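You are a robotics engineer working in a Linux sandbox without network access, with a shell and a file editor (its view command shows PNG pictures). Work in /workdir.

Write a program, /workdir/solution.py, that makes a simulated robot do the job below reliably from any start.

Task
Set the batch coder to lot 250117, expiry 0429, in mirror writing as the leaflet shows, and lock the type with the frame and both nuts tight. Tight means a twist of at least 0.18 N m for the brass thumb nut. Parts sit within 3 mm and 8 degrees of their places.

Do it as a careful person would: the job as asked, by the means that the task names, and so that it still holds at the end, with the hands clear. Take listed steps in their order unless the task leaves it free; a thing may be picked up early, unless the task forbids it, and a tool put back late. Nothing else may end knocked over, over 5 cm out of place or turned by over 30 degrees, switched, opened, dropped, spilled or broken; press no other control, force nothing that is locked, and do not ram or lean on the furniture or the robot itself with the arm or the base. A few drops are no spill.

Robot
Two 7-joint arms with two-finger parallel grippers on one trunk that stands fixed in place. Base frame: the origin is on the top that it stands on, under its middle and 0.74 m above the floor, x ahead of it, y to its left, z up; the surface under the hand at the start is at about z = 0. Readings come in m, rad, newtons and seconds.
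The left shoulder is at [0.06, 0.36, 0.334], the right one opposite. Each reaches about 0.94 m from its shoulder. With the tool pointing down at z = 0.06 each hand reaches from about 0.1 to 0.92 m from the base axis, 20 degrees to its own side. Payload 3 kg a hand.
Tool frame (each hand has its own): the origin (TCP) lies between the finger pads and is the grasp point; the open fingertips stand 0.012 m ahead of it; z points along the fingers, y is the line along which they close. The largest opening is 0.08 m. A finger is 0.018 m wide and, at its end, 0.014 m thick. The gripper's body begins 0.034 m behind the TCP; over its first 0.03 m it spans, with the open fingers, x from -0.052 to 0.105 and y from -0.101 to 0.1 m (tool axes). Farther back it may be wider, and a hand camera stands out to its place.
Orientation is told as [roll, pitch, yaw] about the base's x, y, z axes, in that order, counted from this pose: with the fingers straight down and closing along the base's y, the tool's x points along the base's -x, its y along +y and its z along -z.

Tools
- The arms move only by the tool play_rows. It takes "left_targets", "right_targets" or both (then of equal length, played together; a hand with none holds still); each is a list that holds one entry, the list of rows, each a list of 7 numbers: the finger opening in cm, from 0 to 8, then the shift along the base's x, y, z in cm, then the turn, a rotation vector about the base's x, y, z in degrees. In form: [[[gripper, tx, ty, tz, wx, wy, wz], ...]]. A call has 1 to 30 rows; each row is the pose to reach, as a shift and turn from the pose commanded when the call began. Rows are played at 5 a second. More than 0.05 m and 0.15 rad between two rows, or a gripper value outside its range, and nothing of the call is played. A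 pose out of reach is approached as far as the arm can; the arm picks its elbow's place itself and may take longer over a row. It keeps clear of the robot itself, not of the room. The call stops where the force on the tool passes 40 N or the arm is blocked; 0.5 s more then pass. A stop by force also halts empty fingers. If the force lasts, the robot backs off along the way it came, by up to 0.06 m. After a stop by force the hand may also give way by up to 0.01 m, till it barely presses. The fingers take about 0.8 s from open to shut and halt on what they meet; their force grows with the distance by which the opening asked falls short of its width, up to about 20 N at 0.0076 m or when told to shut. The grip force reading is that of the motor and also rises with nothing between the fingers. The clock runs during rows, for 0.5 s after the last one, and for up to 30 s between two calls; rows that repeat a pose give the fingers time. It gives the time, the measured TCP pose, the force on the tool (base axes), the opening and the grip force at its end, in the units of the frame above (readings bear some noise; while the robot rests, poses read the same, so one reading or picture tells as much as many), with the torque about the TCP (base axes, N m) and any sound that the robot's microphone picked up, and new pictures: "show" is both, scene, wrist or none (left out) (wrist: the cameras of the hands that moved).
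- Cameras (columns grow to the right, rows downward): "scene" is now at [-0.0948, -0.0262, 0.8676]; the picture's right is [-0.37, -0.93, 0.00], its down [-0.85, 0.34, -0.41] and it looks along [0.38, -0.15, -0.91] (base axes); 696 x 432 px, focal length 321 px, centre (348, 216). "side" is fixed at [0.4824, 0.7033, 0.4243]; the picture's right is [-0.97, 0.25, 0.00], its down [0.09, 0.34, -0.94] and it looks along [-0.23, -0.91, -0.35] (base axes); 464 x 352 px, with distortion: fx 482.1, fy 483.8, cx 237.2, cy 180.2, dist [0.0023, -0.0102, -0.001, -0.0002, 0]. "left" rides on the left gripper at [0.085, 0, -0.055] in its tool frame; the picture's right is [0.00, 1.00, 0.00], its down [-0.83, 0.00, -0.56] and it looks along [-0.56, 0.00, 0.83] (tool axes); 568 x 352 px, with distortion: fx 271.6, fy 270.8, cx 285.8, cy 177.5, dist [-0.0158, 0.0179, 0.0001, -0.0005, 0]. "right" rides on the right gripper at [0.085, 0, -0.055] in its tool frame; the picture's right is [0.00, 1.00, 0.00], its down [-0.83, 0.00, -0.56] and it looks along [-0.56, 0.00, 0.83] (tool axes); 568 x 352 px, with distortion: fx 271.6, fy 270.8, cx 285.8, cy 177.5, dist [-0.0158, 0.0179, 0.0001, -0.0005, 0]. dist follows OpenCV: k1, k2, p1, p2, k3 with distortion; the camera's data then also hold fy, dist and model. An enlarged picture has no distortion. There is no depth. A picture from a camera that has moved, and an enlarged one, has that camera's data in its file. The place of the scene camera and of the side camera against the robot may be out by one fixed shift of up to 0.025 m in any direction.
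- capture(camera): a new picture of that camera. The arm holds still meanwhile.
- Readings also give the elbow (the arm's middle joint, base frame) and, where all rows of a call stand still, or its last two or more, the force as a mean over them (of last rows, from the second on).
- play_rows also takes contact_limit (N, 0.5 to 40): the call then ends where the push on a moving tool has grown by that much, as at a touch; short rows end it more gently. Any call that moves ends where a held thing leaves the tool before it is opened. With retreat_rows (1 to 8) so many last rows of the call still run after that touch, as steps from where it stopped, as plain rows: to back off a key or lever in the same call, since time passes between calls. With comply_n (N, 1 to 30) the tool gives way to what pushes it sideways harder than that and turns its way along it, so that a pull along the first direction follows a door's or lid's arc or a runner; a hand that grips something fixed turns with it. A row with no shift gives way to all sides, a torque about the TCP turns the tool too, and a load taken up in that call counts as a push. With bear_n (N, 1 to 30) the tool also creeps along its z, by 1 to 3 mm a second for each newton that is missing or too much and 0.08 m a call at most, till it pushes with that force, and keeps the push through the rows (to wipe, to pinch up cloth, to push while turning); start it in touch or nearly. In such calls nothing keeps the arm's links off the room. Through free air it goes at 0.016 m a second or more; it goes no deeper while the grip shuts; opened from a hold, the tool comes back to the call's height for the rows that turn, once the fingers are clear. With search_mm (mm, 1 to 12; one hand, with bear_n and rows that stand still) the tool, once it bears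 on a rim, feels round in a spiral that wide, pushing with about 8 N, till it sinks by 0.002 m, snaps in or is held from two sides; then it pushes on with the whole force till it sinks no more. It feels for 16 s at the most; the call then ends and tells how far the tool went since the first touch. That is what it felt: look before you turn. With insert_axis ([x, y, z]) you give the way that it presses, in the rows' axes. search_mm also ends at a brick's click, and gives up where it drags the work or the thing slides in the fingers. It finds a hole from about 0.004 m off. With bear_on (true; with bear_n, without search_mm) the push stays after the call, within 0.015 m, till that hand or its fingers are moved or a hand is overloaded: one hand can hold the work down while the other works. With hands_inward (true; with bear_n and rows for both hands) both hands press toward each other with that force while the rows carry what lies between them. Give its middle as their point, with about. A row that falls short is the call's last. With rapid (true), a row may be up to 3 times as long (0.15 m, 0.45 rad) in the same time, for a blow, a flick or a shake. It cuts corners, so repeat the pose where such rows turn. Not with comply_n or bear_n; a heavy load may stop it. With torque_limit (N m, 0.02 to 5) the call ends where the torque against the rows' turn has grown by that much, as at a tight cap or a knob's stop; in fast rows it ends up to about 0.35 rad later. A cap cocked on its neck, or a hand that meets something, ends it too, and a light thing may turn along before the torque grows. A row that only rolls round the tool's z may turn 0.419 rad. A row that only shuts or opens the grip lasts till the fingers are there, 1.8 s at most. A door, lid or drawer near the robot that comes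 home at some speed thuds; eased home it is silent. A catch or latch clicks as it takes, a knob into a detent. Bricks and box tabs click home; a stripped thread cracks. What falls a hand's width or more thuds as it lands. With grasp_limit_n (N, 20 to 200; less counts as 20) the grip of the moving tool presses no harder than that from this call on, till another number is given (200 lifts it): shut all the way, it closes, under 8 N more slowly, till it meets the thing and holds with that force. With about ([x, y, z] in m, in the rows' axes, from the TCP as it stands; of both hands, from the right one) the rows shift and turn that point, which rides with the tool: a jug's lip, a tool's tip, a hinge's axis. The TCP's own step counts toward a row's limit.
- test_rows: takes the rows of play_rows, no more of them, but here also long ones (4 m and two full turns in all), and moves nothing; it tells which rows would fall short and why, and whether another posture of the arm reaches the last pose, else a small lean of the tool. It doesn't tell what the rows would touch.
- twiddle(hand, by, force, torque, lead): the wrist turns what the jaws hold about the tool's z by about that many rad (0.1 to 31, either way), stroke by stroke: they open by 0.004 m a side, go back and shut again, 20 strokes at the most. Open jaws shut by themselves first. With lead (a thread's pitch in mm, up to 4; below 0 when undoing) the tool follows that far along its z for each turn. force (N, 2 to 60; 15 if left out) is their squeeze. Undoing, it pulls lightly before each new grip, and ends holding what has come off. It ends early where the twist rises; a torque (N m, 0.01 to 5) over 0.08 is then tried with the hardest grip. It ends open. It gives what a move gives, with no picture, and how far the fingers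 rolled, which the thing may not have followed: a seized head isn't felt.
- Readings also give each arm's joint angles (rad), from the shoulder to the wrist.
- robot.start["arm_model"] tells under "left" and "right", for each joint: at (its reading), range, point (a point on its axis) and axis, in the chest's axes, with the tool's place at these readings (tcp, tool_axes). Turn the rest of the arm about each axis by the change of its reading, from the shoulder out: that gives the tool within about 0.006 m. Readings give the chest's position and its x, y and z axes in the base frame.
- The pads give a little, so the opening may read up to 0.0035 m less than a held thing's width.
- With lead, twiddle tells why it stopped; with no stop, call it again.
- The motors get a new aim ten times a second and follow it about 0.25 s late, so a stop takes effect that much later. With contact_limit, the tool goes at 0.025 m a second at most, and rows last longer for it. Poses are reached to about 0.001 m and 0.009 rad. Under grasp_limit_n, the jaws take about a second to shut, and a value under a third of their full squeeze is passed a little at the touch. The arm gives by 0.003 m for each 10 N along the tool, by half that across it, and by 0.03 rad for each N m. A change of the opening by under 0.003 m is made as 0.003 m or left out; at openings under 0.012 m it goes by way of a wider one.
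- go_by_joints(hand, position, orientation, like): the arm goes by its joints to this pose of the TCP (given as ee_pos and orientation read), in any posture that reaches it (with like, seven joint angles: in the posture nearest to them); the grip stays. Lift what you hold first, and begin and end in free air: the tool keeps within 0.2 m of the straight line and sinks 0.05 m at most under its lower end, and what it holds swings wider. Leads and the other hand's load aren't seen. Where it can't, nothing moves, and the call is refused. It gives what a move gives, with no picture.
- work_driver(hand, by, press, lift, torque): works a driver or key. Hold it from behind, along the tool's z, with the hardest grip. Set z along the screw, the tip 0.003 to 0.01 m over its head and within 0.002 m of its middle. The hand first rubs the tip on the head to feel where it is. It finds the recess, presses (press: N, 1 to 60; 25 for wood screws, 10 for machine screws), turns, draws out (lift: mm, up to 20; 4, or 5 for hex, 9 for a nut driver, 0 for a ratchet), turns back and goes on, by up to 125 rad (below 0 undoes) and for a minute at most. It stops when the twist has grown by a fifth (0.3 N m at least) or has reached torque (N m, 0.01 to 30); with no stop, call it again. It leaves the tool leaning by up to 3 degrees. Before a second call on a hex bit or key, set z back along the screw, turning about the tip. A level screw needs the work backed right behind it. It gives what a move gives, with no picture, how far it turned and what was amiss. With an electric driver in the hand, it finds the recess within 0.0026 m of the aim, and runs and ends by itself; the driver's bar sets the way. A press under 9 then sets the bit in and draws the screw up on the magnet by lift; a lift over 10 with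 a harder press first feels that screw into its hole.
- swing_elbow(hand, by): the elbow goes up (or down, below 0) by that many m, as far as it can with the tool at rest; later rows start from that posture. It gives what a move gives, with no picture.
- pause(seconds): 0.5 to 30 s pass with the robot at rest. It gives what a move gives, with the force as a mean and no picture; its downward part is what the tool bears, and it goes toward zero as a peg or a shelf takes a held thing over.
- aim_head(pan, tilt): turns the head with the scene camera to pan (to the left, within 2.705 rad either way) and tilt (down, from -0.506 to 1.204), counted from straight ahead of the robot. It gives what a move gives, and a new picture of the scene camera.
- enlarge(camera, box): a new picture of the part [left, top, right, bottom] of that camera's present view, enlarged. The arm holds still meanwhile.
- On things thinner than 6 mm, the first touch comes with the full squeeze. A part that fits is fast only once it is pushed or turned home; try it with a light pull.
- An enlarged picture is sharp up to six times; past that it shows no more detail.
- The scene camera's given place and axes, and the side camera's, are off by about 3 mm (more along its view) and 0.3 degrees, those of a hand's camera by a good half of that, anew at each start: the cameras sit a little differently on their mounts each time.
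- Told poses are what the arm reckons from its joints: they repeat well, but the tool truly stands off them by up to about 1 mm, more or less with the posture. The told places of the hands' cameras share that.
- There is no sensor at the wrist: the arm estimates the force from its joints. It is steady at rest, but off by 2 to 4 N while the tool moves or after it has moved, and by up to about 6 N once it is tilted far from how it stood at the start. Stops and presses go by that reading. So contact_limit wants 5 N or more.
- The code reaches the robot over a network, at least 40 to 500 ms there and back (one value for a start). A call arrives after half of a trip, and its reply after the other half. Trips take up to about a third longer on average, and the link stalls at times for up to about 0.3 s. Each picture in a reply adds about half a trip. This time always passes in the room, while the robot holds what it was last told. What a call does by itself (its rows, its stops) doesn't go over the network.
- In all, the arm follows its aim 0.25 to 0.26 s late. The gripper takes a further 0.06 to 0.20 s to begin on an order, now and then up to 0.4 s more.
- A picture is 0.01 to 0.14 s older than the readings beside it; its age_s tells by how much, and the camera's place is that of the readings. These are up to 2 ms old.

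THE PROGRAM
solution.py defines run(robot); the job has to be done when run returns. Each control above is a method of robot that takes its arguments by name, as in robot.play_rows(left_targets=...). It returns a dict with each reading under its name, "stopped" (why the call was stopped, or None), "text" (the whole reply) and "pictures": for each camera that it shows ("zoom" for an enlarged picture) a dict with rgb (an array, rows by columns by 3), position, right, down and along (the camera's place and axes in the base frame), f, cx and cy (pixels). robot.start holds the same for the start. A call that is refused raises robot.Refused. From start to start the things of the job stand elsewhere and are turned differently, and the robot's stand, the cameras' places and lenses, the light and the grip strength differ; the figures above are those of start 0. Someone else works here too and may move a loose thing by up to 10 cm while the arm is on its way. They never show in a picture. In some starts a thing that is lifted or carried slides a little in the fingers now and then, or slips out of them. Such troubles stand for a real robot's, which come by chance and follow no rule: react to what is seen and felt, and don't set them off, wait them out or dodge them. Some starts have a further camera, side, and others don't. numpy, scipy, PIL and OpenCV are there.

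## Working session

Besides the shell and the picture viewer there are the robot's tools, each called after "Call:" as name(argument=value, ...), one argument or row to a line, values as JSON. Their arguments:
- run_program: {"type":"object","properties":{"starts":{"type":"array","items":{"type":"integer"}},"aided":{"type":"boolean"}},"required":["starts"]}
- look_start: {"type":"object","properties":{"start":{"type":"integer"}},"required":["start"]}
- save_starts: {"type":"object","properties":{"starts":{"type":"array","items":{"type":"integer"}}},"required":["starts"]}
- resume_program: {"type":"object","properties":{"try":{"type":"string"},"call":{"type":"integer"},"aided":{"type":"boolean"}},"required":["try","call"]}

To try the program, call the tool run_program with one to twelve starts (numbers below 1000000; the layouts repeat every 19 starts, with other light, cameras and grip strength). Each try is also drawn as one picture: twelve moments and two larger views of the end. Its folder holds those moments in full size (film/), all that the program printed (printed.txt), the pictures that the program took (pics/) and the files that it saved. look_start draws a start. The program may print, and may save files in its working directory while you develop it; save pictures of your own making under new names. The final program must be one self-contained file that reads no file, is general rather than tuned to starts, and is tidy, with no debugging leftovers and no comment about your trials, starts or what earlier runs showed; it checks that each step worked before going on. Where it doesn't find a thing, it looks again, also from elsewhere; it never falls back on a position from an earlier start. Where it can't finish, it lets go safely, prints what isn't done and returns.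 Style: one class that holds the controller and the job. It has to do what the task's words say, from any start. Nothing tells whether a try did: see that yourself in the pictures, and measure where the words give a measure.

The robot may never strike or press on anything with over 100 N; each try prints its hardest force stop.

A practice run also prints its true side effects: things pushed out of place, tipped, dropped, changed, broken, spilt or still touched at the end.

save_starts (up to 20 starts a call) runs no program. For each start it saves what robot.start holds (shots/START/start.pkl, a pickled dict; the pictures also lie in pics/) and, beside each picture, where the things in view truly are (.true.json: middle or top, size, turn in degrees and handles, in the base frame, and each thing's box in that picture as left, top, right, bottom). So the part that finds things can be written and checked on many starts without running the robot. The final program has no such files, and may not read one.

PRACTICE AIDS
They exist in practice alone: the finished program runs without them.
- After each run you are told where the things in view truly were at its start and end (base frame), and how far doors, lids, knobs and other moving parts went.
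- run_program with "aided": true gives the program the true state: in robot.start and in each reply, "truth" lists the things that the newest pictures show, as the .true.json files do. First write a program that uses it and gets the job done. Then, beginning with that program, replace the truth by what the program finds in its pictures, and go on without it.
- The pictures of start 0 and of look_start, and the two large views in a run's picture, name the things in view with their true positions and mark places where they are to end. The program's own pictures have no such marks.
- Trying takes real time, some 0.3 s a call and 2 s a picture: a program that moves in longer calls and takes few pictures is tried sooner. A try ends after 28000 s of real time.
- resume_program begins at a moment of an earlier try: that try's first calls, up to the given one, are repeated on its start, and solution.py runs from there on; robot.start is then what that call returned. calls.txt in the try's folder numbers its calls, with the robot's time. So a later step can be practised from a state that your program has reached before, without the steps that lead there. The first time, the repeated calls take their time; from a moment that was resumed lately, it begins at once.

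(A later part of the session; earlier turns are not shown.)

```bash
cd /workdir; cat src/a_geometry.py src/b_shapes.py
```

```text
"""Sets the batch coder to lot 250117, expiry 0429, and locks the type with the frame and both nuts.

Lengths are in mm and angles in degrees, except where the robot is spoken to. A pose is a 4 x 4 matrix.
"""
import itertools
from types import SimpleNamespace as Record

import cv2
import numpy as np
from scipy.optimize import least_squares
from scipy.spatial.transform import Rotation

LOT, EXPIRY = "250117", "0429"
TIGHT = 0.18  # N m

# ---------------------------------------------------------------- poses and boxes

X, Y, Z = np.eye(3)
FINGERS_DOWN = np.diag([-1.0, 1.0, -1.0, 1.0])


def changed(record, **fields):
    return Record(**{**vars(record), **fields})


def at(x=0.0, y=0.0, z=0.0):
    pose = np.eye(4)
    pose[:3, 3] = x, y, z
    return pose


def turn(axis, degrees=1.0):
    pose = np.eye(4)
    pose[:3, :3] = cv2.Rodrigues(np.radians(np.multiply(axis, degrees), dtype=float))[0]
    return pose


def pose_of(metres, axes):
    """The pose with an origin and three axes as the robot tells them."""
    pose = at(*np.multiply(metres, 1000))
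    pose[:3, :3] = Rotation.from_matrix(np.transpose(axes)).as_matrix()
    return pose


def inverse(pose):
    return np.linalg.inv(pose)


def place(pose):
    return pose[:3, 3]


def carry(pose, points):
    return np.asarray(points, float) @ pose[:3, :3].T + pose[:3, 3]


def turn_between(a, b):
    """The rotation vector, in the base's axes, that takes pose a to pose b."""
    return Rotation.from_matrix(b[:3, :3] @ a[:3, :3].T).as_rotvec(degrees=True)


def six(pose):
    """A pose as its shift and its rotation vector."""
    return np.r_[place(pose), turn_between(np.eye(4), pose)]


def from_six(numbers):
    return at(*numbers[:3]) @ turn(numbers[3:6])


def heading(vector):
    return np.degrees(np.arctan2(vector[1], vector[0]))


def wrap(degrees):
    return (degrees + 180.0) % 360.0 - 180.0


def lean(pose):
    """The angle between a pose's z and the vertical."""
    return np.degrees(np.arccos(np.clip(pose[2, 2], -1, 1)))


def level(pose, height):
    return at(*place(pose)[:2], height) @ turn(Z, heading(pose[:3, 0]))


def raised(pose, height):
    """A pose lifted to a height, unless it is higher."""
    return at(z=max(0, height - pose[2, 3])) @ pose


def length(vectors):
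    return np.linalg.norm(vectors, axis=-1)


def unit(vectors):
    return vectors / (length(vectors)[..., None] + 1e-12)


def hand_pose(point, yaw=0.0, pitch=0.0):
    """Fingers down; the camera looks toward the heading yaw, and pitch raises it."""
    return at(*point) @ turn(Z, yaw) @ turn(Y, pitch) @ FINGERS_DOWN


def box(xs, ys, zs, pose=np.eye(4)):
    """A box is its middle's pose and its half sides."""
    spans = np.array([xs, ys, zs], float)
    return pose @ at(*spans.mean(1)), np.abs(spans[:, 1] - spans[:, 0]) / 2


def posed(pose, boxes, grow=0.0):
    return [(pose @ middle, half + grow) for middle, half in boxes]


def corners(solid):
    middle, half = solid
    return carry(middle, np.array(list(itertools.product((-1, 1), repeat=3))) * half)


def top_of(solid):
    middle, half = solid
    return middle[2, 3] + np.abs(middle[2, :3]) @ half


def lowest(pose, boxes):
    return min(corners(solid)[:, 2].min() for solid in posed(pose, boxes))


def distance(points, solid):
    middle, half = solid
    return length(np.maximum(np.abs(carry(inverse(middle), points)) - half, 0))


def hidden(eye, points, boxes, reach=1.0):
    """Which lines from the eye to the points (reach times as long) pass through one of the boxes."""
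    result = np.zeros(len(points), bool)
    for middle, half in boxes:
        origin = (eye - place(middle)) @ middle[:3, :3]
        way = (points - eye) @ middle[:3, :3] + 1e-9
        near, far = (-half - origin) / way, (half - origin) / way
        enter, leave = np.minimum(near, far).max(1), np.maximum(near, far).min(1)
        result |= (enter < leave) & (enter < reach) & (leave > 0)
    return result


def clearance(first, second):
    """The least gap between two lists of boxes, by their separating axes; below 0 where they overlap."""
    if not first or not second:
        return np.inf
    (pose_a, half_a), (pose_b, half_b) = (map(np.array, zip(*boxes)) for boxes in (first, second))
    offset = pose_b[None, :, :3, 3] - pose_a[:, None, :3, 3]
    rough = length(offset) - length(half_a)[:, None] - length(half_b)[None]
    i, j = np.nonzero(rough < 30)
    if not len(i):
        return rough.min()
    axes_a, axes_b = pose_a[i, :3, :3].swapaxes(1, 2), pose_b[j, :3, :3].swapaxes(1, 2)
    crossed = unit(np.cross(axes_a[:, :, None], axes_b[:, None]).reshape(-1, 9, 3))
    axes = np.concatenate([axes_a, axes_b, crossed], 1)
    gaps = np.abs(np.einsum("nkc,nc->nk", axes, offset[i, j]))
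    for sides, half in ((axes_a, half_a[i]), (axes_b, half_b[j])):
        gaps -= np.einsum("nks,ns->nk", np.abs(np.einsum("nkc,nsc->nks", axes, sides)), half)
    gaps[length(axes) < 0.99] = -np.inf
    return min(gaps.max(1).min(), 30.0)


# ---------------------------------------------------------------- the hand and the parts

TIP = 12.0  # how far the fingertips stand ahead of the tool's origin
PALM = [box((-20, 20), (-102, 102), (-34, -52)), box((-32, 32), (-102, 102), (-52, -100)),
        box((-28, -53), (-32, 32), (-42, -84)), box((-14, 14), (-15, 15), (-15, 15), at(90, 0, -62) @ turn(Y, -34)),
        box((30, 85), (-8, 8), (-60, -95)), box((-60, 60), (-60, 60), (-100, -260))]


def fingers(opening):
    boxes = []
    for side in (-1, 1):
        def across(inner, outer):
            return side * (opening / 2 + inner), side * (opening / 2 + outer)
        boxes += [box((-9, 9), across(0, 14), (-6, TIP - 3)), box((-6.5, 6.5), across(0, 14), (TIP - 3, TIP)),
                  box((-10, 10), across(9, 20), (-6, -15)), box((-11, 11), across(9, 26), (-15, -34))]
    return boxes


WARM, BRASS, COOL, BLUE, LIGHT = np.float32([[1, 0, -1], [0.7, 0.4, -0.95], [-1, 0, 1], [0, 0.3, 0.7], [1 / 3] * 3])


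def edge_points(start, end, first_face, second_face, colour, spacing):
    """Rows of [point, direction, the normals of the two faces that meet there, the colour that falls off there]."""
    start, end = np.array(start, float), np.array(end, float)
    count = max(3, int(length(end - start) / spacing))
    margin = min(0.2, 1.2 / length(end - start))
    return [[start + share * (end - start), unit(end - start), first_face, second_face, colour]
            for share in np.linspace(margin, 1 - margin, count)]


def box_edges(solid, rounding, colour, spacing=1.2):
    middle, half = solid
    half, rows = half - rounding, []
    for along, first, second in ((X, Y, Z), (Y, Z, X), (Z, X, Y)):
        for a, b in itertools.product((-1, 1), repeat=2):
            centre = place(middle) + (a * first + b * second) * half
            rows += edge_points(centre - along * half, centre + along * half, a * first, b * second, colour, spacing)
    return rows


def rim_edges(x, y, wide, deep, colour, hole=False, spacing=2.0):
    """The edges of a rectangular top face at z = 0, or of a hole in it."""
    rows, half = [], np.array([wide, deep, 0]) / 2
    for out, along in ((X, Y), (-X, Y), (Y, X), (-Y, X)):
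        centre = np.array([x, y, 0]) + out * half
        rows += edge_points(centre - along * half, centre + along * half, Z, -out if hole else out, colour, spacing)
    return rows


def circle_edges(radius, z, face, colour, hole=False):
    rows = []
    for angle in np.linspace(0, 2 * np.pi, 32 if hole else 64, endpoint=False):
        out = np.array([np.cos(angle), np.sin(angle), 0])
        rows.append([out * radius + z * Z, np.cross(Z, out), face, -out if hole else out, colour])
    return rows


def shape(boxes, outline=(), rims=(), rounding=0.0, covers=()):
    """Outline edges count where they bound the part in a picture; rims count wherever their top face shows.

    covers are boxes that go with the part and may hide its edges.
    """
    edges = np.array([*outline, *rims], float)
    return Record(boxes=boxes, edges=edges, is_rim=np.arange(len(edges)) >= len(outline), rounding=rounding,
                  covers=covers)


def posed_edges(pose, rows):
    return [[carry(pose, point), *(np.array(ways) @ pose[:3, :3].T), colour] for point, *ways, colour in rows]


# A type: origin under its foot, y toward the top of its figure.
TYPE_WIDE, FOOT_LONG, FOOT_HIGH, BODY_LONG, TYPE_HIGH = 13.0, 22.0, 8.8, 17.2, 25.0
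TYPE_BOXES = [box((-TYPE_WIDE / 2, TYPE_WIDE / 2), (-FOOT_LONG / 2, FOOT_LONG / 2), (0, FOOT_HIGH)),
              box((-TYPE_WIDE / 2, TYPE_WIDE / 2), (-BODY_LONG / 2, BODY_LONG / 2), (FOOT_HIGH - 2, TYPE_HIGH))]
TYPE = shape(TYPE_BOXES, outline=[row for solid in TYPE_BOXES for row in box_edges(solid, 0.8, WARM)], rounding=0.8)

# The holder: origin in the middle of its top, y toward the lot row. Mirror writing runs from +x to -x.
HOLDER_HIGH, POCKET_DEEP, POCKET_PITCH, ROW_Y, STUD_X, STUD_HIGH = 24.0, 8.0, 17.0, 16.0, 69.0, 17.5
POCKETS = [Record(figure=figure, pose=at(((len(text) - 1) / 2 - k) * POCKET_PITCH, y, -POCKET_DEEP))
           for text, y in ((LOT, ROW_Y), (EXPIRY, -ROW_Y)) for k, figure in enumerate(text)]
STUDS = [box((x - 3, x + 3), (-3, 3), (0, STUD_HIGH)) for x in (-STUD_X, STUD_X)]
BLOCK = box((-90, 90), (-42, 42), (-HOLDER_HIGH, 0))
HOLDER_RIMS = rim_edges(0, 0, 180, 84, COOL) + [row for pocket in POCKETS for row in rim_edges(
    *place(pocket.pose)[:2], 13.8, 22.8, BLUE, hole=True, spacing=1.5)]

# The frame: origin in the middle of its top, y toward the long window.
FRAME_WIDE, FRAME_THICK = 58.0, 5.0
FRAME_HOLES = [(0, ROW_Y, 100, 18.2), (0, -ROW_Y, 66, 18.2), (STUD_X, 0, 6.9, 6.9), (-STUD_X, 0, 6.9, 6.9)]
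FRAME = shape([box((-83, 83), (-FRAME_WIDE / 2, FRAME_WIDE / 2), (-FRAME_THICK, 0))],
              rims=rim_edges(0, 0, 166, FRAME_WIDE, LIGHT) + [
                  row for hole in FRAME_HOLES for row in rim_edges(*hole, LIGHT, hole=True)])

# A nut: origin in the middle of its top. Its collar has to point down.
NUT_RADIUS, NUT_HIGH, KNURL_HIGH = 13.0, 11.0, 8.5
NUT = shape([box((-12.6, 12.6), (-5.2, 5.2), (-KNURL_HIGH, 0), turn(Z, yaw)) for yaw in (0, 45, 90, 135)]
            + [box((-7, 7), (-7, 7), (-NUT_HIGH, 0))],
            outline=circle_edges(NUT_RADIUS, 0, Z, BRASS) + circle_edges(NUT_RADIUS, -KNURL_HIGH, -Z, BRASS),
            rims=circle_edges(3.3, 0, Z, LIGHT, hole=True) + circle_edges(3.3, -NUT_HIGH, -Z, LIGHT, hole=True))

# The board, known by the rims of its two trays: origin over its middle at their top, x away from the robot.
BOARD_HIGH, RIM_HIGH = 8.0, 4.5
BOARD = box((-150, 150), (-330, 330), (-RIM_HIGH - BOARD_HIGH, -RIM_HIGH))
RAILS = [box((50, 120), (y - 3, y + 3), (-RIM_HIGH, 3.5)) for y in (-50, 50)]
TRAYS = shape([box(xs, np.add(ys, y), (-RIM_HIGH, 0)) for y in (-216, 216) for xs, ys in (
    ((-102, -97), (-79, 79)), ((27, 32), (-79, 79)), ((-102, 32), (-79, -74)), ((-102, 32), (74, 79)))],
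    rims=[row for y in (-216, 216) for row in rim_edges(-35, y, 133.5, 158, WARM, spacing=4.0)
          + rim_edges(-35, y, 125, 150, WARM, hole=True, spacing=4.0)])

# The leaflet leans back behind the board: origin on the table under its lower edge, x away from the robot.
LEAFLET_BEHIND, LEAFLET_FACE = 176.0, at(0, 0, 7) @ turn(Y, -54)
LEAFLET = shape([box((-1, 325), (-222, 222), (-8, 0), LEAFLET_FACE)],
                rims=posed_edges(LEAFLET_FACE, rim_edges(160, 0, 320, 420, LIGHT, spacing=4.0)))


def holder_with(fitted):
    """The shape of the holder with some parts, each at its pose, on it."""
    boxes = STUDS + [solid for part, pose in fitted for solid in posed(pose, part.boxes)]
    return shape([BLOCK, *boxes], rims=HOLDER_RIMS, covers=posed(np.eye(4), boxes, 1))


def oval(x, y, wide, high):
    return [(x + wide * np.cos(angle), y + high * np.sin(angle)) for angle in np.linspace(0, 2 * np.pi, 25)]


# The middle lines of the figures on the types, seen from above.
STROKES = {
    "0": [oval(0, 0, 3.7, 6)],
    "1": [[(2.6, 3), (-0.6, 6), (-0.6, -6)]],
    "2": [[(3.4, 3.5), (2.3, 5.3), (0, 6), (-2.4, 5.2), (-3.5, 2.8), (-2.8, 0.9), (3.5, -6), (-3.7, -6)]],
    "3": [[(3.1, 4), (2, 5.4), (0, 5.9), (-2.3, 5.1), (-3.2, 3), (-2.3, 0.9), (0, 0), (-2.6, -0.9), (-3.6, -3),
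           (-2.6, -5.2), (0, -6.1), (2.3, -5.5), (3.5, -4.2)]],
    "4": [[(-1.8, -6), (-1.9, 6), (3.9, -2.4), (-3.8, -2.3)]],
    "5": [[(-3.2, 6), (2.6, 6), (2.8, 0.4), (0, 1.7), (-2.6, 0.7), (-3.7, -2), (-2.6, -4.9), (0, -6), (2.2, -5.4),
           (3.5, -4)]],
    "7": [[(3.6, 6), (-3.7, 6), (1.1, -6)]],
    "8": [oval(0, 3, 3.1, 2.9), oval(0, -3, 3.7, 3)],
    "9": [oval(0, 2.3, 3.65, 3.6), [(-3.7, 2.3), (-3.7, -2), (-2.7, -4.9), (0, -6.1), (2, -5.7), (3.3, -4.7)]],
}
```

```bash
cd /workdir; cat src/c_fit.py src/d_find.py
```

```text
# ---------------------------------------------------------------- pictures and fitting

def lens_of(picture):
    """The pose, focal lengths and centre of the camera that took a picture."""
    return Record(pose=pose_of(picture["position"], [picture[key] for key in ("right", "down", "along")]),
                  focal=np.array([picture["f"], picture.get("fy", picture["f"])]),
                  centre=np.array([picture["cx"], picture["cy"]]) - 0.5, size=np.array(picture["rgb"].shape[1::-1]))


def project(view, points):
    local = carry(inverse(view.pose), points)
    return local[..., :2] / np.maximum(local[..., 2:], 1.0) * view.focal + view.centre


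def sight(view, pixels):
    """The directions in which a view's pixels look."""
    plane = (np.asarray(pixels, float) - view.centre) / view.focal
    return np.concatenate([plane, np.ones_like(plane[..., :1])], -1) @ view.pose[:3, :3].T


def on_level(view, pixels, height):
    ways = sight(view, pixels)
    return place(view.pose) + ways * (height - view.pose[2, 3]) / np.minimum(ways[..., 2:], -1e-3)


def in_picture(view, pixels, margin=2):
    return ((pixels > margin) & (pixels < view.size - 1 - margin)).all(-1)


def sample(image, pixels):
    pixels = pixels.astype(np.float32)
    return cv2.remap(image, pixels[..., 0], pixels[..., 1], cv2.INTER_LINEAR, borderMode=cv2.BORDER_REPLICATE)


def visible_edges(view, part, pose, blockers=(), alike=()):
    """The edge points that a view should show, the way across each, and the colour that falls off that way."""
    eye = carry(inverse(pose), place(view.pose))
    point, along, first, second, colour = part.edges.swapaxes(0, 1)
    to_eye = eye - point
    faces = (to_eye * first).sum(1) > 0, (to_eye * second).sum(1) > 0
    across = unit(np.cross(along, to_eye))
    outward = np.where(part.is_rim[:, None], second, first + second)
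    across *= np.sign((across * outward).sum(1))[:, None]
    point = point + across * part.rounding
    shown = np.where(part.is_rim, faces[0], faces[0] != faces[1]) & ~hidden(eye, point, part.covers)
    if part.rounding:
        shown &= ~hidden(eye, point + across * (0.45 * part.rounding + 0.3), part.boxes, reach=9)
    point, across = carry(pose, point), across @ pose[:3, :3].T
    shown &= in_picture(view, project(view, point), 4)
    shown[shown] = ~hidden(place(view.pose), point[shown], [*view.blockers, *blockers])
    shown[shown] = ~hidden(place(view.pose), point[shown], alike, reach=2)
    return point[shown], across[shown], colour[shown]


def find_edges(view, point, across, colour, reach):
    """How far off each edge point the picture's edge lies, how clear it is, and the size of a pixel there."""
    pixel = carry(inverse(view.pose), point)[:, 2] / view.focal[0]
    step = np.maximum(reach / 10, 0.35 * pixel)
    offsets = np.arange(-12, 13) * step[:, None]
    profile = sample(view.smooth, project(view, point[:, None] + offsets[..., None] * across[:, None]))
    profile = np.einsum("nkc,nc->nk", profile, colour)
    fall = profile[:, :-4] + profile[:, 1:-3] - profile[:, 3:-1] - profile[:, 4:]
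    best = (fall * (1 - 0.5 * np.linspace(-1, 1, 21) ** 2))[:, 1:-1].argmax(1) + 1
    before, peak, after = (fall[np.arange(len(best)), best + k] for k in (-1, 0, 1))
    between = np.clip(0.5 * (after - before) / np.maximum(2 * peak - before - after, 1e-3), -1, 1)
    return (best - 10 + between) * step, np.clip((peak - 3) / 14, 0, 1), pixel


def fit(views, part, guess, spread, reaches=(2.5, 1.5, 0.8, 0.5, 0.4), blockers=(), alike=()):
    """Move a part till its edges lie on those in the views.

    spread tells how far the guess may be off along and about the part's own axes. Edges are left out
    where they lie behind a blocker, or before or behind a box that is alike in colour.
    Gives the pose and the share of its edges that were found.
    """
    pose, spread, share = guess, np.array(spread, float), 0.0
    for reach in reaches:
        found = []
        for view in views:
            point, across, colour = visible_edges(view, part, pose, blockers, alike)
            if len(point):
                lever = np.radians(np.cross(point - place(pose), across))
                rates = np.hstack([across @ pose[:3, :3], lever @ pose[:3, :3]])
                found.append((rates, *find_edges(view, point, across, colour, reach)))
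        if sum(len(item[0]) for item in found) < 12:
            return guess, 0.0
        rates, offsets, clarity, pixel = (np.concatenate(column) for column in zip(*found))
        gone = six(inverse(guess) @ pose)
        change, scale = np.zeros(6), np.maximum(0.7 * pixel, reach / 5)
        for widen in (4, 2, 1, 1, 1):
            weights = clarity / (1 + ((offsets - rates @ change) / (scale * widen)) ** 2) ** 2 / (1.5 * scale) ** 2
            change = np.linalg.solve(rates.T @ (rates * weights[:, None]) + np.diag(spread ** -2),
                                     rates.T @ (weights * offsets) - gone / spread ** 2)
        pose = pose @ from_six(change)
        share = np.mean((clarity > 0.2) & (np.abs(offsets - rates @ change) < np.maximum(1.2 * pixel, 0.2)))
    return pose, share


# ---------------------------------------------------------------- finding the large parts

def lattice(half_x, half_y, cell):
    """Points of the plane z = 0, as rows along y and columns along x."""
    x, y = np.meshgrid(*(np.arange(-int(half / cell), int(half / cell) + 1) * cell for half in (half_x, half_y)))
    return np.dstack([x, y, 0 * x])


def search(views, part, plane, yaws, reach, cell=2.5):
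    """The poses in a plane, within reach of its origin, where a part's rims best match the views' edges."""
    rims = part.edges[part.is_rim]
    span = int(length(rims[:, 0]).max() / cell) + 2
    points, grain = lattice(reach[0] + span * cell, reach[1] + span * cell, cell), 0
    for view in views:
        pixels = project(view, carry(plane, points))
        flat = cv2.GaussianBlur(sample(view.smooth, pixels), (0, 0), 0.6)
        slopes = ((cv2.Sobel(flat, -1, 1, 0) + 1j * cv2.Sobel(flat, -1, 0, 1)) ** 2).sum(-1)
        grain = grain + slopes / (np.abs(slopes) + 90 ** 2) * in_picture(view, pixels, 4)
    found = []
    for yaw in yaws:
        spots, ways = np.rint(carry(turn(Z, yaw), rims[:, 0]) / cell).astype(int), carry(turn(Z, yaw), rims[:, 3])
        pattern = np.zeros((2 * span + 1, 2 * span + 1), complex)
        np.add.at(pattern, (spots[:, 1] + span, spots[:, 0] + span), (ways[:, 0] + 1j * ways[:, 1]) ** 2)
        score = sum(cv2.matchTemplate(np.float32(piece(grain)), np.float32(piece(pattern)), cv2.TM_CCORR)
                    for piece in (np.real, np.imag))
        _, best, _, (column, row) = cv2.minMaxLoc(score)
        found.append((best, plane @ at(*points[row + span, column + span]) @ turn(Z, yaw)))
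    return [pose for _, pose in sorted(found, key=lambda item: -item[0])]


def locate(views, part, plane, yaws, reach, spread, flips=(0,), blockers=()):
    """Search for a part and fit the best matches. Gives the pose and the share of its edges that were found."""
    guesses = [pose @ turn(Z, flip) for pose in search(views, part, plane, yaws, reach)[:3] for flip in flips]
    fits = [fit(views, part, guess, spread, (6, 4, 3, 2, 1.5), blockers) for guess in guesses]
    return max(fits, key=lambda item: item[1])


def locate_leaflet(views, board):
    """The leaflet stands behind the board: try it at places along it."""
    fits = [fit(views, LEAFLET, board @ at(LEAFLET_BEHIND, y, -BOARD_HIGH - RIM_HIGH), [4, 6, 0.2, 0.1, 0.3, 1],
                (8, 5, 3, 2)) for y in range(-130, 131, 10)]
    return max(fits, key=lambda item: item[1] * sum(len(visible_edges(view, LEAFLET, item[0])[0]) for view in views))[0]


def refit_held(view, part, guess, alike):
    """Fit a thing that is held along its y. It may have slid or swung between the pads."""
    def fit_from(start, swing):
        return fit([view], part, start, [2, 0.7, 2, 0.3, swing, 0.1 if part is NUT else 0.5],
                   (3, 2, 1.2, 0.7, 0.5, 0.4), alike=alike if part is not FRAME else ())

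    def best_of(angles, swing):
        fits = [fit_from(guess, swing)]
        if fits[0][1] < 0.75:
            fits += [fit_from(guess @ at(x, 0, z) @ turn(Y, angle), swing)
                     for x, z, angle in itertools.product((0, -4, 4), (0, -4, -8), angles)]
        return max(fits, key=lambda item: item[1] - length(place(item[0]) - place(guess)) / 40)

    free = best_of((0, -12, 12), 4)
    if part is FRAME:
        return free
    level_fit = best_of((0,), 0.02)  # a small thing's swing is hard to tell, so it must fit clearly better
    return free if free[1] > level_fit[1] + 0.2 else level_fit


# ---------------------------------------------------------------- finding and reading types and nuts

GLYPH_CELL, PATCH_CELL = 0.25, 0.6
# How a thing may lie: the part, its tilt, the turn after which it looks the same, and how unlikely that is.
STANCES = [(TYPE, np.eye(4), 180, 0), (TYPE, turn(Y, 90), 360, 0), (TYPE, turn(X, 98), 360, 0),
           (TYPE, turn(X, 180), 180, 0.1), (NUT, np.eye(4), 1, 0), (NUT, turn(X, 180), 1, 0),
           (NUT, turn(Y, 90), 360, 0.1)]


def draw_figure(strokes):
    points = lattice(5.25, 7.5, GLYPH_CELL)
    image = np.zeros(points.shape[:2], np.float32)
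    for stroke in strokes:
        spots = np.rint((np.array(stroke) - points[0, 0, :2]) / GLYPH_CELL * 16).astype(np.int32)
        cv2.polylines(image, [spots], False, 1.0, 8, cv2.LINE_8, 4)
    return cv2.GaussianBlur(image, (0, 0), 2)


FIGURES = {figure: draw_figure(strokes) for figure, strokes in STROKES.items()}


def read_figure(view, pose, slack=0.75):
    """The figure on a type, how well it matches, and the type's pose with y toward the figure's top."""
    face = carry(pose, lattice(5.25 + slack, 7.5 + slack, GLYPH_CELL) + (TYPE_HIGH + 0.6) * Z)
    ink = cv2.GaussianBlur(-sample(view.smooth[..., 0], project(view, face)), (0, 0), 1)
    match, figure, flip = max((cv2.matchTemplate(image, pattern, cv2.TM_CCOEFF_NORMED).max(), figure, flip)
                              for figure, pattern in FIGURES.items()
                              for flip, image in ((0, ink), (180, ink[::-1, ::-1].copy())))
    return figure, match, pose @ turn(Z, flip)


def faces(view, pose):
    """Whether a type's figure shows in a view."""
    top = carry(pose, TYPE_HIGH * Z)
    return unit(place(view.pose) - top) @ pose[:3, 2] > 0.35 and in_picture(view, project(view, top), 8)


def chroma(view):
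    return (view.smooth @ WARM) / (view.smooth.sum(-1) + 30)


def warmth(view):
    """From 0 to 1, how far each pixel has the colour of wood or brass, or the glare of brass."""
    red, green, blue = view.smooth.transpose(2, 0, 1)
    glare = (np.minimum(red, green) > max(225, 1.35 * np.median(green))) & (red > blue + 12)
    return np.clip((chroma(view) - view.tint - 0.07) / 0.08 + 3 * glare, 0, 1).astype(np.float32)


def middle(part, pose):
    return carry(pose, 0.5 * TYPE_HIGH * Z if part is TYPE else -0.5 * NUT_HIGH * Z if part is NUT else 0 * Z)


def resting(part, pose, point, height):
    """The pose shifted so that the part stands over the point, on a surface of that height."""
    shift = np.subtract(point[:2], middle(part, pose)[:2])
    return at(*shift, height - lowest(pose, part.boxes)) @ pose


def stance_of(pose):
    axis = np.abs(pose[2, :3]).argmax()
    return ("on its wide side", "on its narrow side", "upright" if pose[2, 2] > 0 else "on its head")[axis]


def warm_spots(view, known):
    """The places of warm patches in a wide view that none of the known boxes accounts for."""
    mask = cv2.morphologyEx(np.uint8(warmth(view) > 0.5), cv2.MORPH_CLOSE, np.ones((3, 3)))
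    points = on_level(view, np.stack([columns, rows], -1), 0.0)
    mask[rows, columns] = ~hidden(place(view.pose), points, [*view.blockers, *known])
    _, _, stats, centres = cv2.connectedComponentsWithStats(cv2.morphologyEx(mask, cv2.MORPH_OPEN, np.ones((3, 3))))
    points = on_level(view, centres[1:], BOARD_HIGH + 10)
    areas = stats[1:, cv2.CC_STAT_AREA] * (carry(inverse(view.pose), points)[:, 2] / view.focal[0]) ** 2
    return list(points[(areas > 90) & (areas < 5000)])


def patch_of(view, point, known):
    """A small picture round a point: 1 where it is warm, -1 where it is not, 0 where that tells nothing."""
    points = point + lattice(42, 42, PATCH_CELL) @ view.pose[:3, :3].T
    pixels = project(view, points)
    warm = cv2.morphologyEx(sample(warmth(view), pixels), cv2.MORPH_CLOSE, cv2.getStructuringElement(2, (7, 7)))
    image, eye = (2 * warm - 1) * in_picture(view, pixels, 0), place(view.pose)
    image[hidden(eye, points.reshape(-1, 3), view.blockers).reshape(image.shape)] = 0
    image[hidden(eye, points.reshape(-1, 3), known, reach=2).reshape(image.shape) & (image > 0)] = 0
    return Record(view=view, image=np.float32(image), origin=pixels[0, 0], step=pixels[1, 1] - pixels[0, 0])


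def silhouette(patch, part, pose):
    image = np.zeros_like(patch.image)
    for solid in posed(pose, part.boxes):
        spots = (project(patch.view, corners(solid)) - patch.origin) / patch.step
        cv2.fillConvexPoly(image, cv2.convexHull(np.rint(spots * 16).astype(np.int32)), 1.0, cv2.LINE_8, 4)
    return cv2.erode(image, np.ones((2, 2)))


def overlap(patch, part, pose):
    """From 0 to 1, how well a part's silhouette covers the warm patch that it lies on."""
    inside = silhouette(patch, part, pose) > 0
    near = cv2.dilate(np.uint8(inside), np.ones((15, 15))) > 0
    both = np.maximum(patch.image[inside], 0).sum()
    return both / (np.abs(patch.image[inside]).sum() + np.maximum(patch.image[near & ~inside], 0).sum() + 20)


def footings(view, pixel, above, supports):
    """Where the middle of a thing seen at a pixel may be, and the height of what it then stands on."""
    for solid in supports:
        height = top_of(solid)
        point = on_level(view, pixel, height + above)
        if distance(point - above * Z, solid) < 2:
            yield point, height
            if height < BOARD_HIGH + 1:
                return


def recognise(view, point, supports, known):
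    """Which type or nut a view shows near a point, and how it lies; None if there is none.

    supports are the boxes that it may stand on, the highest first; known are those of all else that is warm.
    """
    patch, shift, found = patch_of(view, point, known), 26, []
    for part, tilt, period, doubt in STANCES:
        matches = []
        for yaw in range(0, period, 10):
            pose = turn(Z, yaw) @ tilt
            pose = at(*point - middle(part, pose)) @ pose
            pattern = silhouette(patch, part, pose)[shift:-shift, shift:-shift]
            _, best, _, spot = cv2.minMaxLoc(cv2.matchTemplate(patch.image, pattern, cv2.TM_CCORR))
            matches.append((best, yaw, pose, project(view, point) + np.subtract(spot, shift) * patch.step))
        matches.sort(key=lambda match: -match[0])
        others = [match for match in matches if abs(wrap((match[1] - matches[0][1]) * 360 / period)) > 50]
        for _, _, pose, pixel in matches[:1] + others[:1]:
            for spot, height in footings(view, pixel, point[2] - lowest(pose, part.boxes), supports):
                found.append(examine(patch, part, resting(part, pose, spot, height), height, known, doubt))
    best = max(found, key=lambda thing: thing.score, default=None)
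    return best if best and best.score > 0.95 else None


def examine(patch, part, guess, ground, known, doubt):
    """Fit one guess at a loose thing, read its figure, and score it."""
    upward = np.abs(guess[2, :3]) > 0.7
    spread = np.r_[np.where(upward, 1.0, 4), np.where(upward, 10, 2) * [1, 1, 0.01 if part is NUT else 1]]
    pose, share = fit([patch.view], part, guess, spread, (3, 2, 1.2, 0.8, 0.5), known)
    score, figure = 0.5 * share + overlap(patch, part, pose) - doubt, None
    if part is TYPE and faces(patch.view, pose):
        figure, match, pose = read_figure(patch.view, pose)
        score, figure = score + 0.6 * (match - 0.6), figure if match > 0.7 else None
    return Record(part=part, stance=stance_of(guess), pose=pose, ground=ground, figure=figure, score=score, looks=0)


def has_gone(view, thing, blockers):
    """Whether a view shows the place of a type or nut, and shows it empty."""
    centre = middle(thing.part, thing.pose)
    points = centre + lattice(6, 6, 3).reshape(-1, 3)
    pixels = project(view, points)
    if not in_picture(view, pixels, 10).all() or hidden(place(view.pose), points, [*view.blockers, *blockers]).any():
        return False
    return sample(warmth(view), pixels[None]).mean() < 0.15
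```

```bash
cd /workdir; cat src/e_plan.py
```

```text
# ---------------------------------------------------------------- the arms

SIDES = {"left": 1, "right": -1}
CAMERA_PLACE = 85.0, 0.0, -55.0  # on the hand
TABLE = box((-900, 900), (-900, 900), (-50, 0))
TRUNK = [box((-80, 50), (-45, 45), (0, 900))] + [box((-100, 110), (y - 50, y + 50), (0, 400)) for y in (-360, 360)]
HAND_SPOTS = [(0, 0, 0), (6, 0, -53), (102, 0, -79), (0, 72, -66), (0, -72, -66)]
HAND_BERTHS = [118, 160, 120, 136, 136]  # the robot keeps those spots of a hand so far from the columns of its arms
LOW_WAY, HIGH_WAY = 92.0, 145.0  # the least heights for going across by rows and by the joints


def bounds(left, right):
    """What an arm keeps clear of: the trunk, and walls that may stand so far to either side."""
    return TRUNK + [box((-900, 900), (y, 2 * y), (0, 1200)) for y in (left, -right)]


def told_pose(readings, hand):
    axes = Rotation.from_euler("xyz", readings[f"{hand}_orientation"]).as_matrix().T
    return pose_of(readings[f"{hand}_ee_pos"], axes) @ FINGERS_DOWN


def arm_of(start, hand):
    model, chest = start["arm_model"][hand], pose_of(start["chest position"], start["chest axes"])
    camera = lens_of(start["pictures"][hand])
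    camera.mount, camera.error, camera.tint = inverse(told_pose(start, hand)) @ camera.pose, np.eye(4), 0.0
    camera.mount[:3, 3] = CAMERA_PLACE
    bias = place(camera.pose @ inverse(camera.mount)) - place(told_pose(start, hand))
    free = max(495, abs(told_pose(start, hand)[1, 3]) + 135)
    return Record(hand=hand, side=SIDES[hand], rest=np.array(model["at"]), span=np.add(model["range"], [0.09, -0.09]),
                  points=carry(chest, np.multiply(model["point"], 1000)), axes=unit(model["axis"] @ chest[:3, :3].T),
                  tool=chest @ pose_of(model["tcp"], model["tool_axes"]), camera=camera, bias=bias,
                  bounds=bounds(free, free), barred=[])


def links(arm, joints):
    """The hand's pose at these joint angles, and a point on and the direction of each joint's axis."""
    pose, points, axes = np.eye(4), [], []
    for point, axis, angle in zip(arm.points, arm.axes, np.degrees(joints - arm.rest)):
        points.append(carry(pose, point))
        axes.append(pose[:3, :3] @ axis)
        pose = pose @ turned_about(point, turn(axis, angle), np.eye(4))
    return pose @ arm.tool, np.array(points), np.array(axes)


def reach(arm, joints, pose, free=np.ones(7)):
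    """The joint angles that give a pose with the least change of those that are free; None if none are found."""
    for _ in range(16):
        now, points, axes = links(arm, joints)
        miss = np.r_[(place(pose) - place(now)) / 1000, np.radians(turn_between(now, pose))]
        if length(miss) < 0.001:
            return joints
        rates = np.vstack([np.cross(axes, place(now) - points).T / 1000, axes.T]) * free
        change = rates.T @ np.linalg.solve(rates @ rates.T + 1e-5 * np.eye(6), miss)
        joints = joints + change / max(1, 2 * np.abs(change).max())
    return None


def leeway(arm, joints):
    """How far a posture keeps the joints off their ends (in 1/300 rad) and the links within bounds; sound above 0."""
    if joints is None:
        return -np.inf
    _, (_, _, upper, elbow, wrist, _, flange), axes = links(arm, joints)
    spots = [upper, flange, (elbow + wrist) / 2, elbow + 55 * axes[3], elbow - 55 * axes[3],
             wrist + 72 * arm.side * axes[5], wrist - 20 * arm.side * axes[5]]
    return min(*300 * (joints - arm.span[:, 0]), *300 * (arm.span[:, 1] - joints),
               *(distance(spots, solid).min() - 58 for solid in arm.bounds))


def posture(arm, pose):
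    """Sound joint angles for a pose and the air above it, with the elbow as upright as may be; else None."""
    if any(length((place(pose) - place(other)) * [1, 1, 0.05]) < near and length(turn_between(pose, other)) < near
           for near, other in enumerate(arm.barred, 3)):  # the more have failed, the wider they are shunned
        return None
    swing, turned = np.radians(-arm.side * azimuth(arm, pose)), np.radians(twist(arm, pose))
    for swivel in (0, 0.4, -0.4, 0.8, -0.8):
        joints = reach(arm, np.array([swing - swivel, 0, swivel, 2.2, 0, 1.1, turned]), pose, free=np.arange(7) != 2)
        if leeway(arm, joints) > 0 and all(leeway(arm, reach(arm, joints, raised(pose, height))) > 0
                                           for height in (LOW_WAY, HIGH_WAY)):
            return joints
    return None


def can_reach(arm, *poses):
    return all(posture(arm, pose) is not None for pose in poses)


def stays_sound(arm, joints, poses, swivel):
    """Whether rows through the poses keep the arm as sound as it is, and leave it sound and swivelled by less."""
    least = min(0, leeway(arm, joints) - 4)
    for pose in poses:
        joints = reach(arm, joints, pose)
        if leeway(arm, joints) < least:
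            return False
    return leeway(arm, joints) > 0 and abs(joints[2]) < swivel


def azimuth(arm, pose):
    return heading(carry(pose, -200 * Z) - arm.points[0])


def yaw_of(pose):
    return heading(pose[:3, 1]) - 90


def twist(arm, pose):
    """About how far the last joint is turned when the hand has this pose."""
    return (arm.side * (yaw_of(pose) - azimuth(arm, pose)) + 225) % 360 - 225


def effort(arm, pose):
    """A cost for turning the wrist nearly to its end, for working close to the shoulder, and for reaching over."""
    turned, wrist = twist(arm, pose), carry(pose, -200 * Z)
    return (max(0, turned - 100, -188 - turned) / 4 + max(0, 380 - length((wrist - arm.points[0])[:2])) / 30
            + (max(0, -arm.side * wrist[1]) / 165) ** 2)


# ---------------------------------------------------------------- ways and grasps

PAD = 6.0  # how far the middle of the pads stands ahead of the tool's origin
PAD_SPOTS = [(x, 0, z) for x in range(-6, 7, 3) for z in range(-3, 12, 2)]


def steps(start, end, swing=0.0, stride=45.0):
    """Poses from one to another, a row apart, that turn by swing about the vertical on the way."""
    shift, tilt = place(end) - place(start), turn_between(turn(Z, swing) @ start, end)
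    count = int(max(length(shift) / stride, (abs(swing) + length(tilt)) / 8)) + 1
    return [at(*share * shift) @ turned_about(
        place(start), turn(Z, swing * (share - 1)) @ turn(tilt, share) @ turn(Z, swing), start)
        for share in np.arange(1, count + 1) / count]


def least_room(poses, solids, obstacles):
    return min(clearance(posed(pose, solids), obstacles) for pose in poses)


def way_by_rows(arm, joints, start, end, solids, obstacles, swivel):
    """Up, across and down again, with room for the solids that ride with the hand; None if that cannot be."""
    swing = wrap(azimuth(arm, end) - azimuth(arm, start)) + arm.side * (twist(arm, end) - twist(arm, start))
    for height in (LOW_WAY, HIGH_WAY):
        first, last = raised(start, height), raised(end, height)
        across = steps(first, last, swing)
        way = steps(start, first) + across + steps(last, end)
        needed = min(10, least_room([first, last], solids, obstacles) - 1)
        if least_room(across, solids, obstacles) > max(needed, 0) and stays_sound(arm, joints, way, swivel):
            return way
    return None


def way_by_joints(arm, joints, start, end, solids, obstacles):
    """The poses over start and end between which to go by the joints, and the posture to arrive in."""
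    goal, ways = posture(arm, end), []
    for height in (HIGH_WAY, 200, 270, 350) if goal is not None else ():
        first, last = raised(start, height), raised(end, height)
        before, after = reach(arm, joints, first), reach(arm, goal, last)
        if leeway(arm, before) > min(0, leeway(arm, joints)) - 10 and leeway(arm, after) > 0:
            swept = [links(arm, between)[0] for between in np.linspace(before, after, 26)[1:-1]]
            ways.append((least_room(swept, solids, obstacles), first, last, after))
            if ways[-1][0] > 20:
                break
    enough = 0.6 * max([0] + [way[0] for way in ways])
    return next((way[1:] for way in ways if way[0] > enough), None)


def as_rows(start, poses, openings):
    rows, last = [], np.zeros(3)
    for pose, opening in zip(poses, np.broadcast_to(openings, len(poses)).tolist()):
        way = turn_between(start, pose)
        last = way if length(way - last) < 180 else way - 360 * unit(way)
        rows.append([opening / 10, *((place(pose) - place(start)) / 10).tolist(), *last.tolist()])
    return rows


def can_stand(arm, pose, opening, obstacles, margin=5, ground=0):
    """Whether a hand has room at a pose and reaches it; only its fingers may come near the ground."""
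    standing = [solid for solid in obstacles if top_of(solid) > ground + 1]
    palm, columns = posed(pose, PALM), arm.points[0, :2] * [[[1, 1]], [[1, -1]]]
    return ((length(carry(pose, HAND_SPOTS)[:, :2] - columns) - HAND_BERTHS).min() > margin
            and clearance(posed(pose, fingers(opening)), standing) > margin and clearance(palm, obstacles) > margin + 3
            and clearance(palm, arm.bounds) > 2 and can_reach(arm, pose))


def turned_about(point, rotation, pose):
    return at(*point) @ rotation @ at(*-point) @ pose


def swung(pose, point, old, new):
    """A pose turned about a point by the least angle that takes one direction to another."""
    return turned_about(point, turn(unit(np.cross(old, new)), np.degrees(np.arccos(min(old @ new, 1)))), pose)


def settled(pose):
    """A pose with its most upright axis set truly upright."""
    up = pose[:3, np.abs(pose[2, :3]).argmax()]
    return swung(pose, place(pose), up * np.sign(up[2]), Z)


def upright_pitch(held):
    """The pitch of the hand at which a thing that it holds so stands upright."""
    return np.degrees(np.arctan2(held[0, 2], -held[2, 2]))


def tilting_pitch(thing, held):
    """The pitch that takes a held thing as far toward upright as may be, with the camera clear of the board."""
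    least = -33 if thing.stance == "on its head" else max(-33, upright_pitch(held))
    hands = ((pitch, hand_pose((0, 0, 0), 0, pitch)) for pitch in np.arange(least, 60))
    return next(pitch for pitch, hand in hands if lowest(hand, PALM) > lowest(hand @ held, thing.part.boxes) + 5.5)


def holds(thing):
    """The ways to hold a thing: the axis to close along, the point between the pads, the width there, a cost."""
    if thing.part is NUT:
        return [(Y, -Z if thing.stance == "upright" else -KNURL_HIGH / 2 * Z, 2 * NUT_RADIUS, 0)]
    if thing.part is FRAME:
        return [(Y, [x, 0, 0.5], FRAME_WIDE, abs(x) / 10) for x in (0, -15, 15, -28, 28)]
    if thing.stance in ("upright", "on its head"):
        height, long = (23, BODY_LONG) if thing.stance == "upright" else (4, FOOT_LONG)
        return [(axis, height * Z + aside * np.cross(axis, Z), width, abs(aside))
                for axis, width in ((X, TYPE_WIDE), (Y, long)) for aside in (0, -4, 4, -7, 7)]
    axis, neck, foot = (Y, BODY_LONG, FOOT_LONG) if thing.stance == "on its wide side" else (X, TYPE_WIDE, TYPE_WIDE)
    options = [(axis, 19.5 * Z, neck, 0)] + [(axis, height * Z, foot, 3.5 - height / 8) for height in (13, 10, 6, 1)]
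    return options + [(Z, 0.5 * TYPE_HIGH * Z + aside * axis, TYPE_HIGH, 0.5 + abs(aside) / 3) for aside in (0, -6, 6)]


def use_of(thing, axis, point, pitch, held):
    """Whether a hand that holds a thing so can fit it, can tilt it toward upright, or can only move it."""
    if thing.stance == "upright":
        return "fit" if pitch == 0 and axis is not X and (thing.part is not TYPE or point[0] == 0) else "move"
    if thing.stance == "on its head":
        return "tilt" if pitch >= (46 if thing.part is NUT else 40) else "move"
    return "tilt" if pitch >= 40 and abs(upright_pitch(held)) < 65 and (thing.part is NUT or point[2] > 15) else "move"


def square_grasps(thing, outline, limit):
    """The grasps that close squarely on a thing, with the fingertips as deep as they should be, or less so."""
    pose = settled(thing.pose) if np.abs(thing.pose[2, :3]).max() > 0.998 else thing.pose
    pitches = (0,) if thing.part is FRAME else (0, -20, 20, -24, -28, -32, 30, 40, 46, 54, 58)
    top = max(thing.ground + np.ptp(outline[:, 2]), outline[:, 2].max() - 1)
    for (axis, spot, width, cost), flip, pitch in itertools.product(holds(thing), (0, 180), pitches):
        if cost + min(abs(pitch), abs(pitch - 46)) / 15 > limit:
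            continue
        point, across = carry(thing.pose, spot), pose[:3, :3] @ axis
        tool = hand_pose(point, heading(across) - 90 + flip, pitch) @ at(z=-PAD)
        tips = lowest(tool, fingers(0)[:2])
        deepest = max(tips, thing.ground + 1.3)
        for height, risk in ((deepest, 0), (top - 9, 1.5), (top - 5, 2), (top - 3.7, 6)):
            if not risk or height > deepest + 0.6:
                hand = at(z=height - tips) @ tool
                held = inverse(hand) @ swung(pose, point, across, unit(across * [1, 1, 0]))
                use = use_of(thing, axis, spot, pitch, held) if risk < 6 else "move"
                touch = np.any([distance(PAD_SPOTS, solid) == 0 for solid in posed(held, thing.part.boxes)], 0).sum()
                yield Record(use=use, pose=hand, point=point, held=held, width=width, cost=cost + risk
                             + max(0, 18 / (touch + 1) - 1) + abs(pitch - 46 * (use == "tilt")) / 15)


def grasps(thing, limit):
    """All grasps, with the fingers opened wider or less so. Fingers that close askew on a type turn it straight."""
    outline = np.vstack([corners(solid) for solid in posed(thing.pose, thing.part.boxes)])
    spins = range(0, 180, 15) if thing.part is NUT and "side" not in thing.stance else (0,)
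    spun = (changed(thing, pose=thing.pose @ turn(Z, spin)) for spin in spins)
    for grasp in itertools.chain.from_iterable(square_grasps(each, outline, limit) for each in spun):
        for skew in (0, -11, 11, -22, 22) if thing.part is TYPE else (0,):
            askew = turned_about(grasp.point, turn(Z, skew), grasp.pose)
            span = 2 * np.abs((outline - grasp.point) @ askew[:3, 1]).max()
            for gap, margin, risk in ((6, 3, 0), (2.5, 1, 2), (2.5, -1, 12)):
                yield changed(grasp, pose=askew, span=span, opening=span + 2 * gap, margin=margin,
                              cost=grasp.cost + risk + abs(skew) / 8)


def ranked_grasps(thing, goals, obstacles, arms, limit=np.inf):
    """The grasps that have room and are in reach, the best first, and those of the first arm before their equals.

    goals are the poses in which the thing may be fitted; limit is the most that a grasp may cost.
    """
    options = []
    for grasp, (rank, arm) in itertools.product((g for g in grasps(thing, limit) if g.cost < limit), enumerate(arms)):
        cost, use = grasp.cost + effort(arm, grasp.pose) + rank * (0.6 + 2 * thing.looks), grasp.use
        if use == "fit":
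            extra, goal = min(((effort(arm, goal @ inverse(grasp.held)), goal) for goal in goals), key=lambda o: o[0])
            options.append(changed(grasp, arm=arm, cost=cost + extra, goal=goal))
        use = "move" if use == "fit" else use
        detour = 0 if use == "tilt" else 5.5 if thing.part is TYPE else 15
        options.append(changed(grasp, arm=arm, cost=cost + detour, use=use))
    for grasp in sorted((grasp for grasp in options if grasp.cost < limit), key=lambda grasp: grasp.cost):
        onward = [grasp.goal @ inverse(grasp.held)] if grasp.use == "fit" else []
        if (can_stand(grasp.arm, grasp.pose, grasp.opening, obstacles, grasp.margin, thing.ground)
                and can_reach(grasp.arm, *onward)):
            yield grasp


def first_of(options, trouble):
    for option in options:
        return option
    raise RuntimeError(trouble)
```

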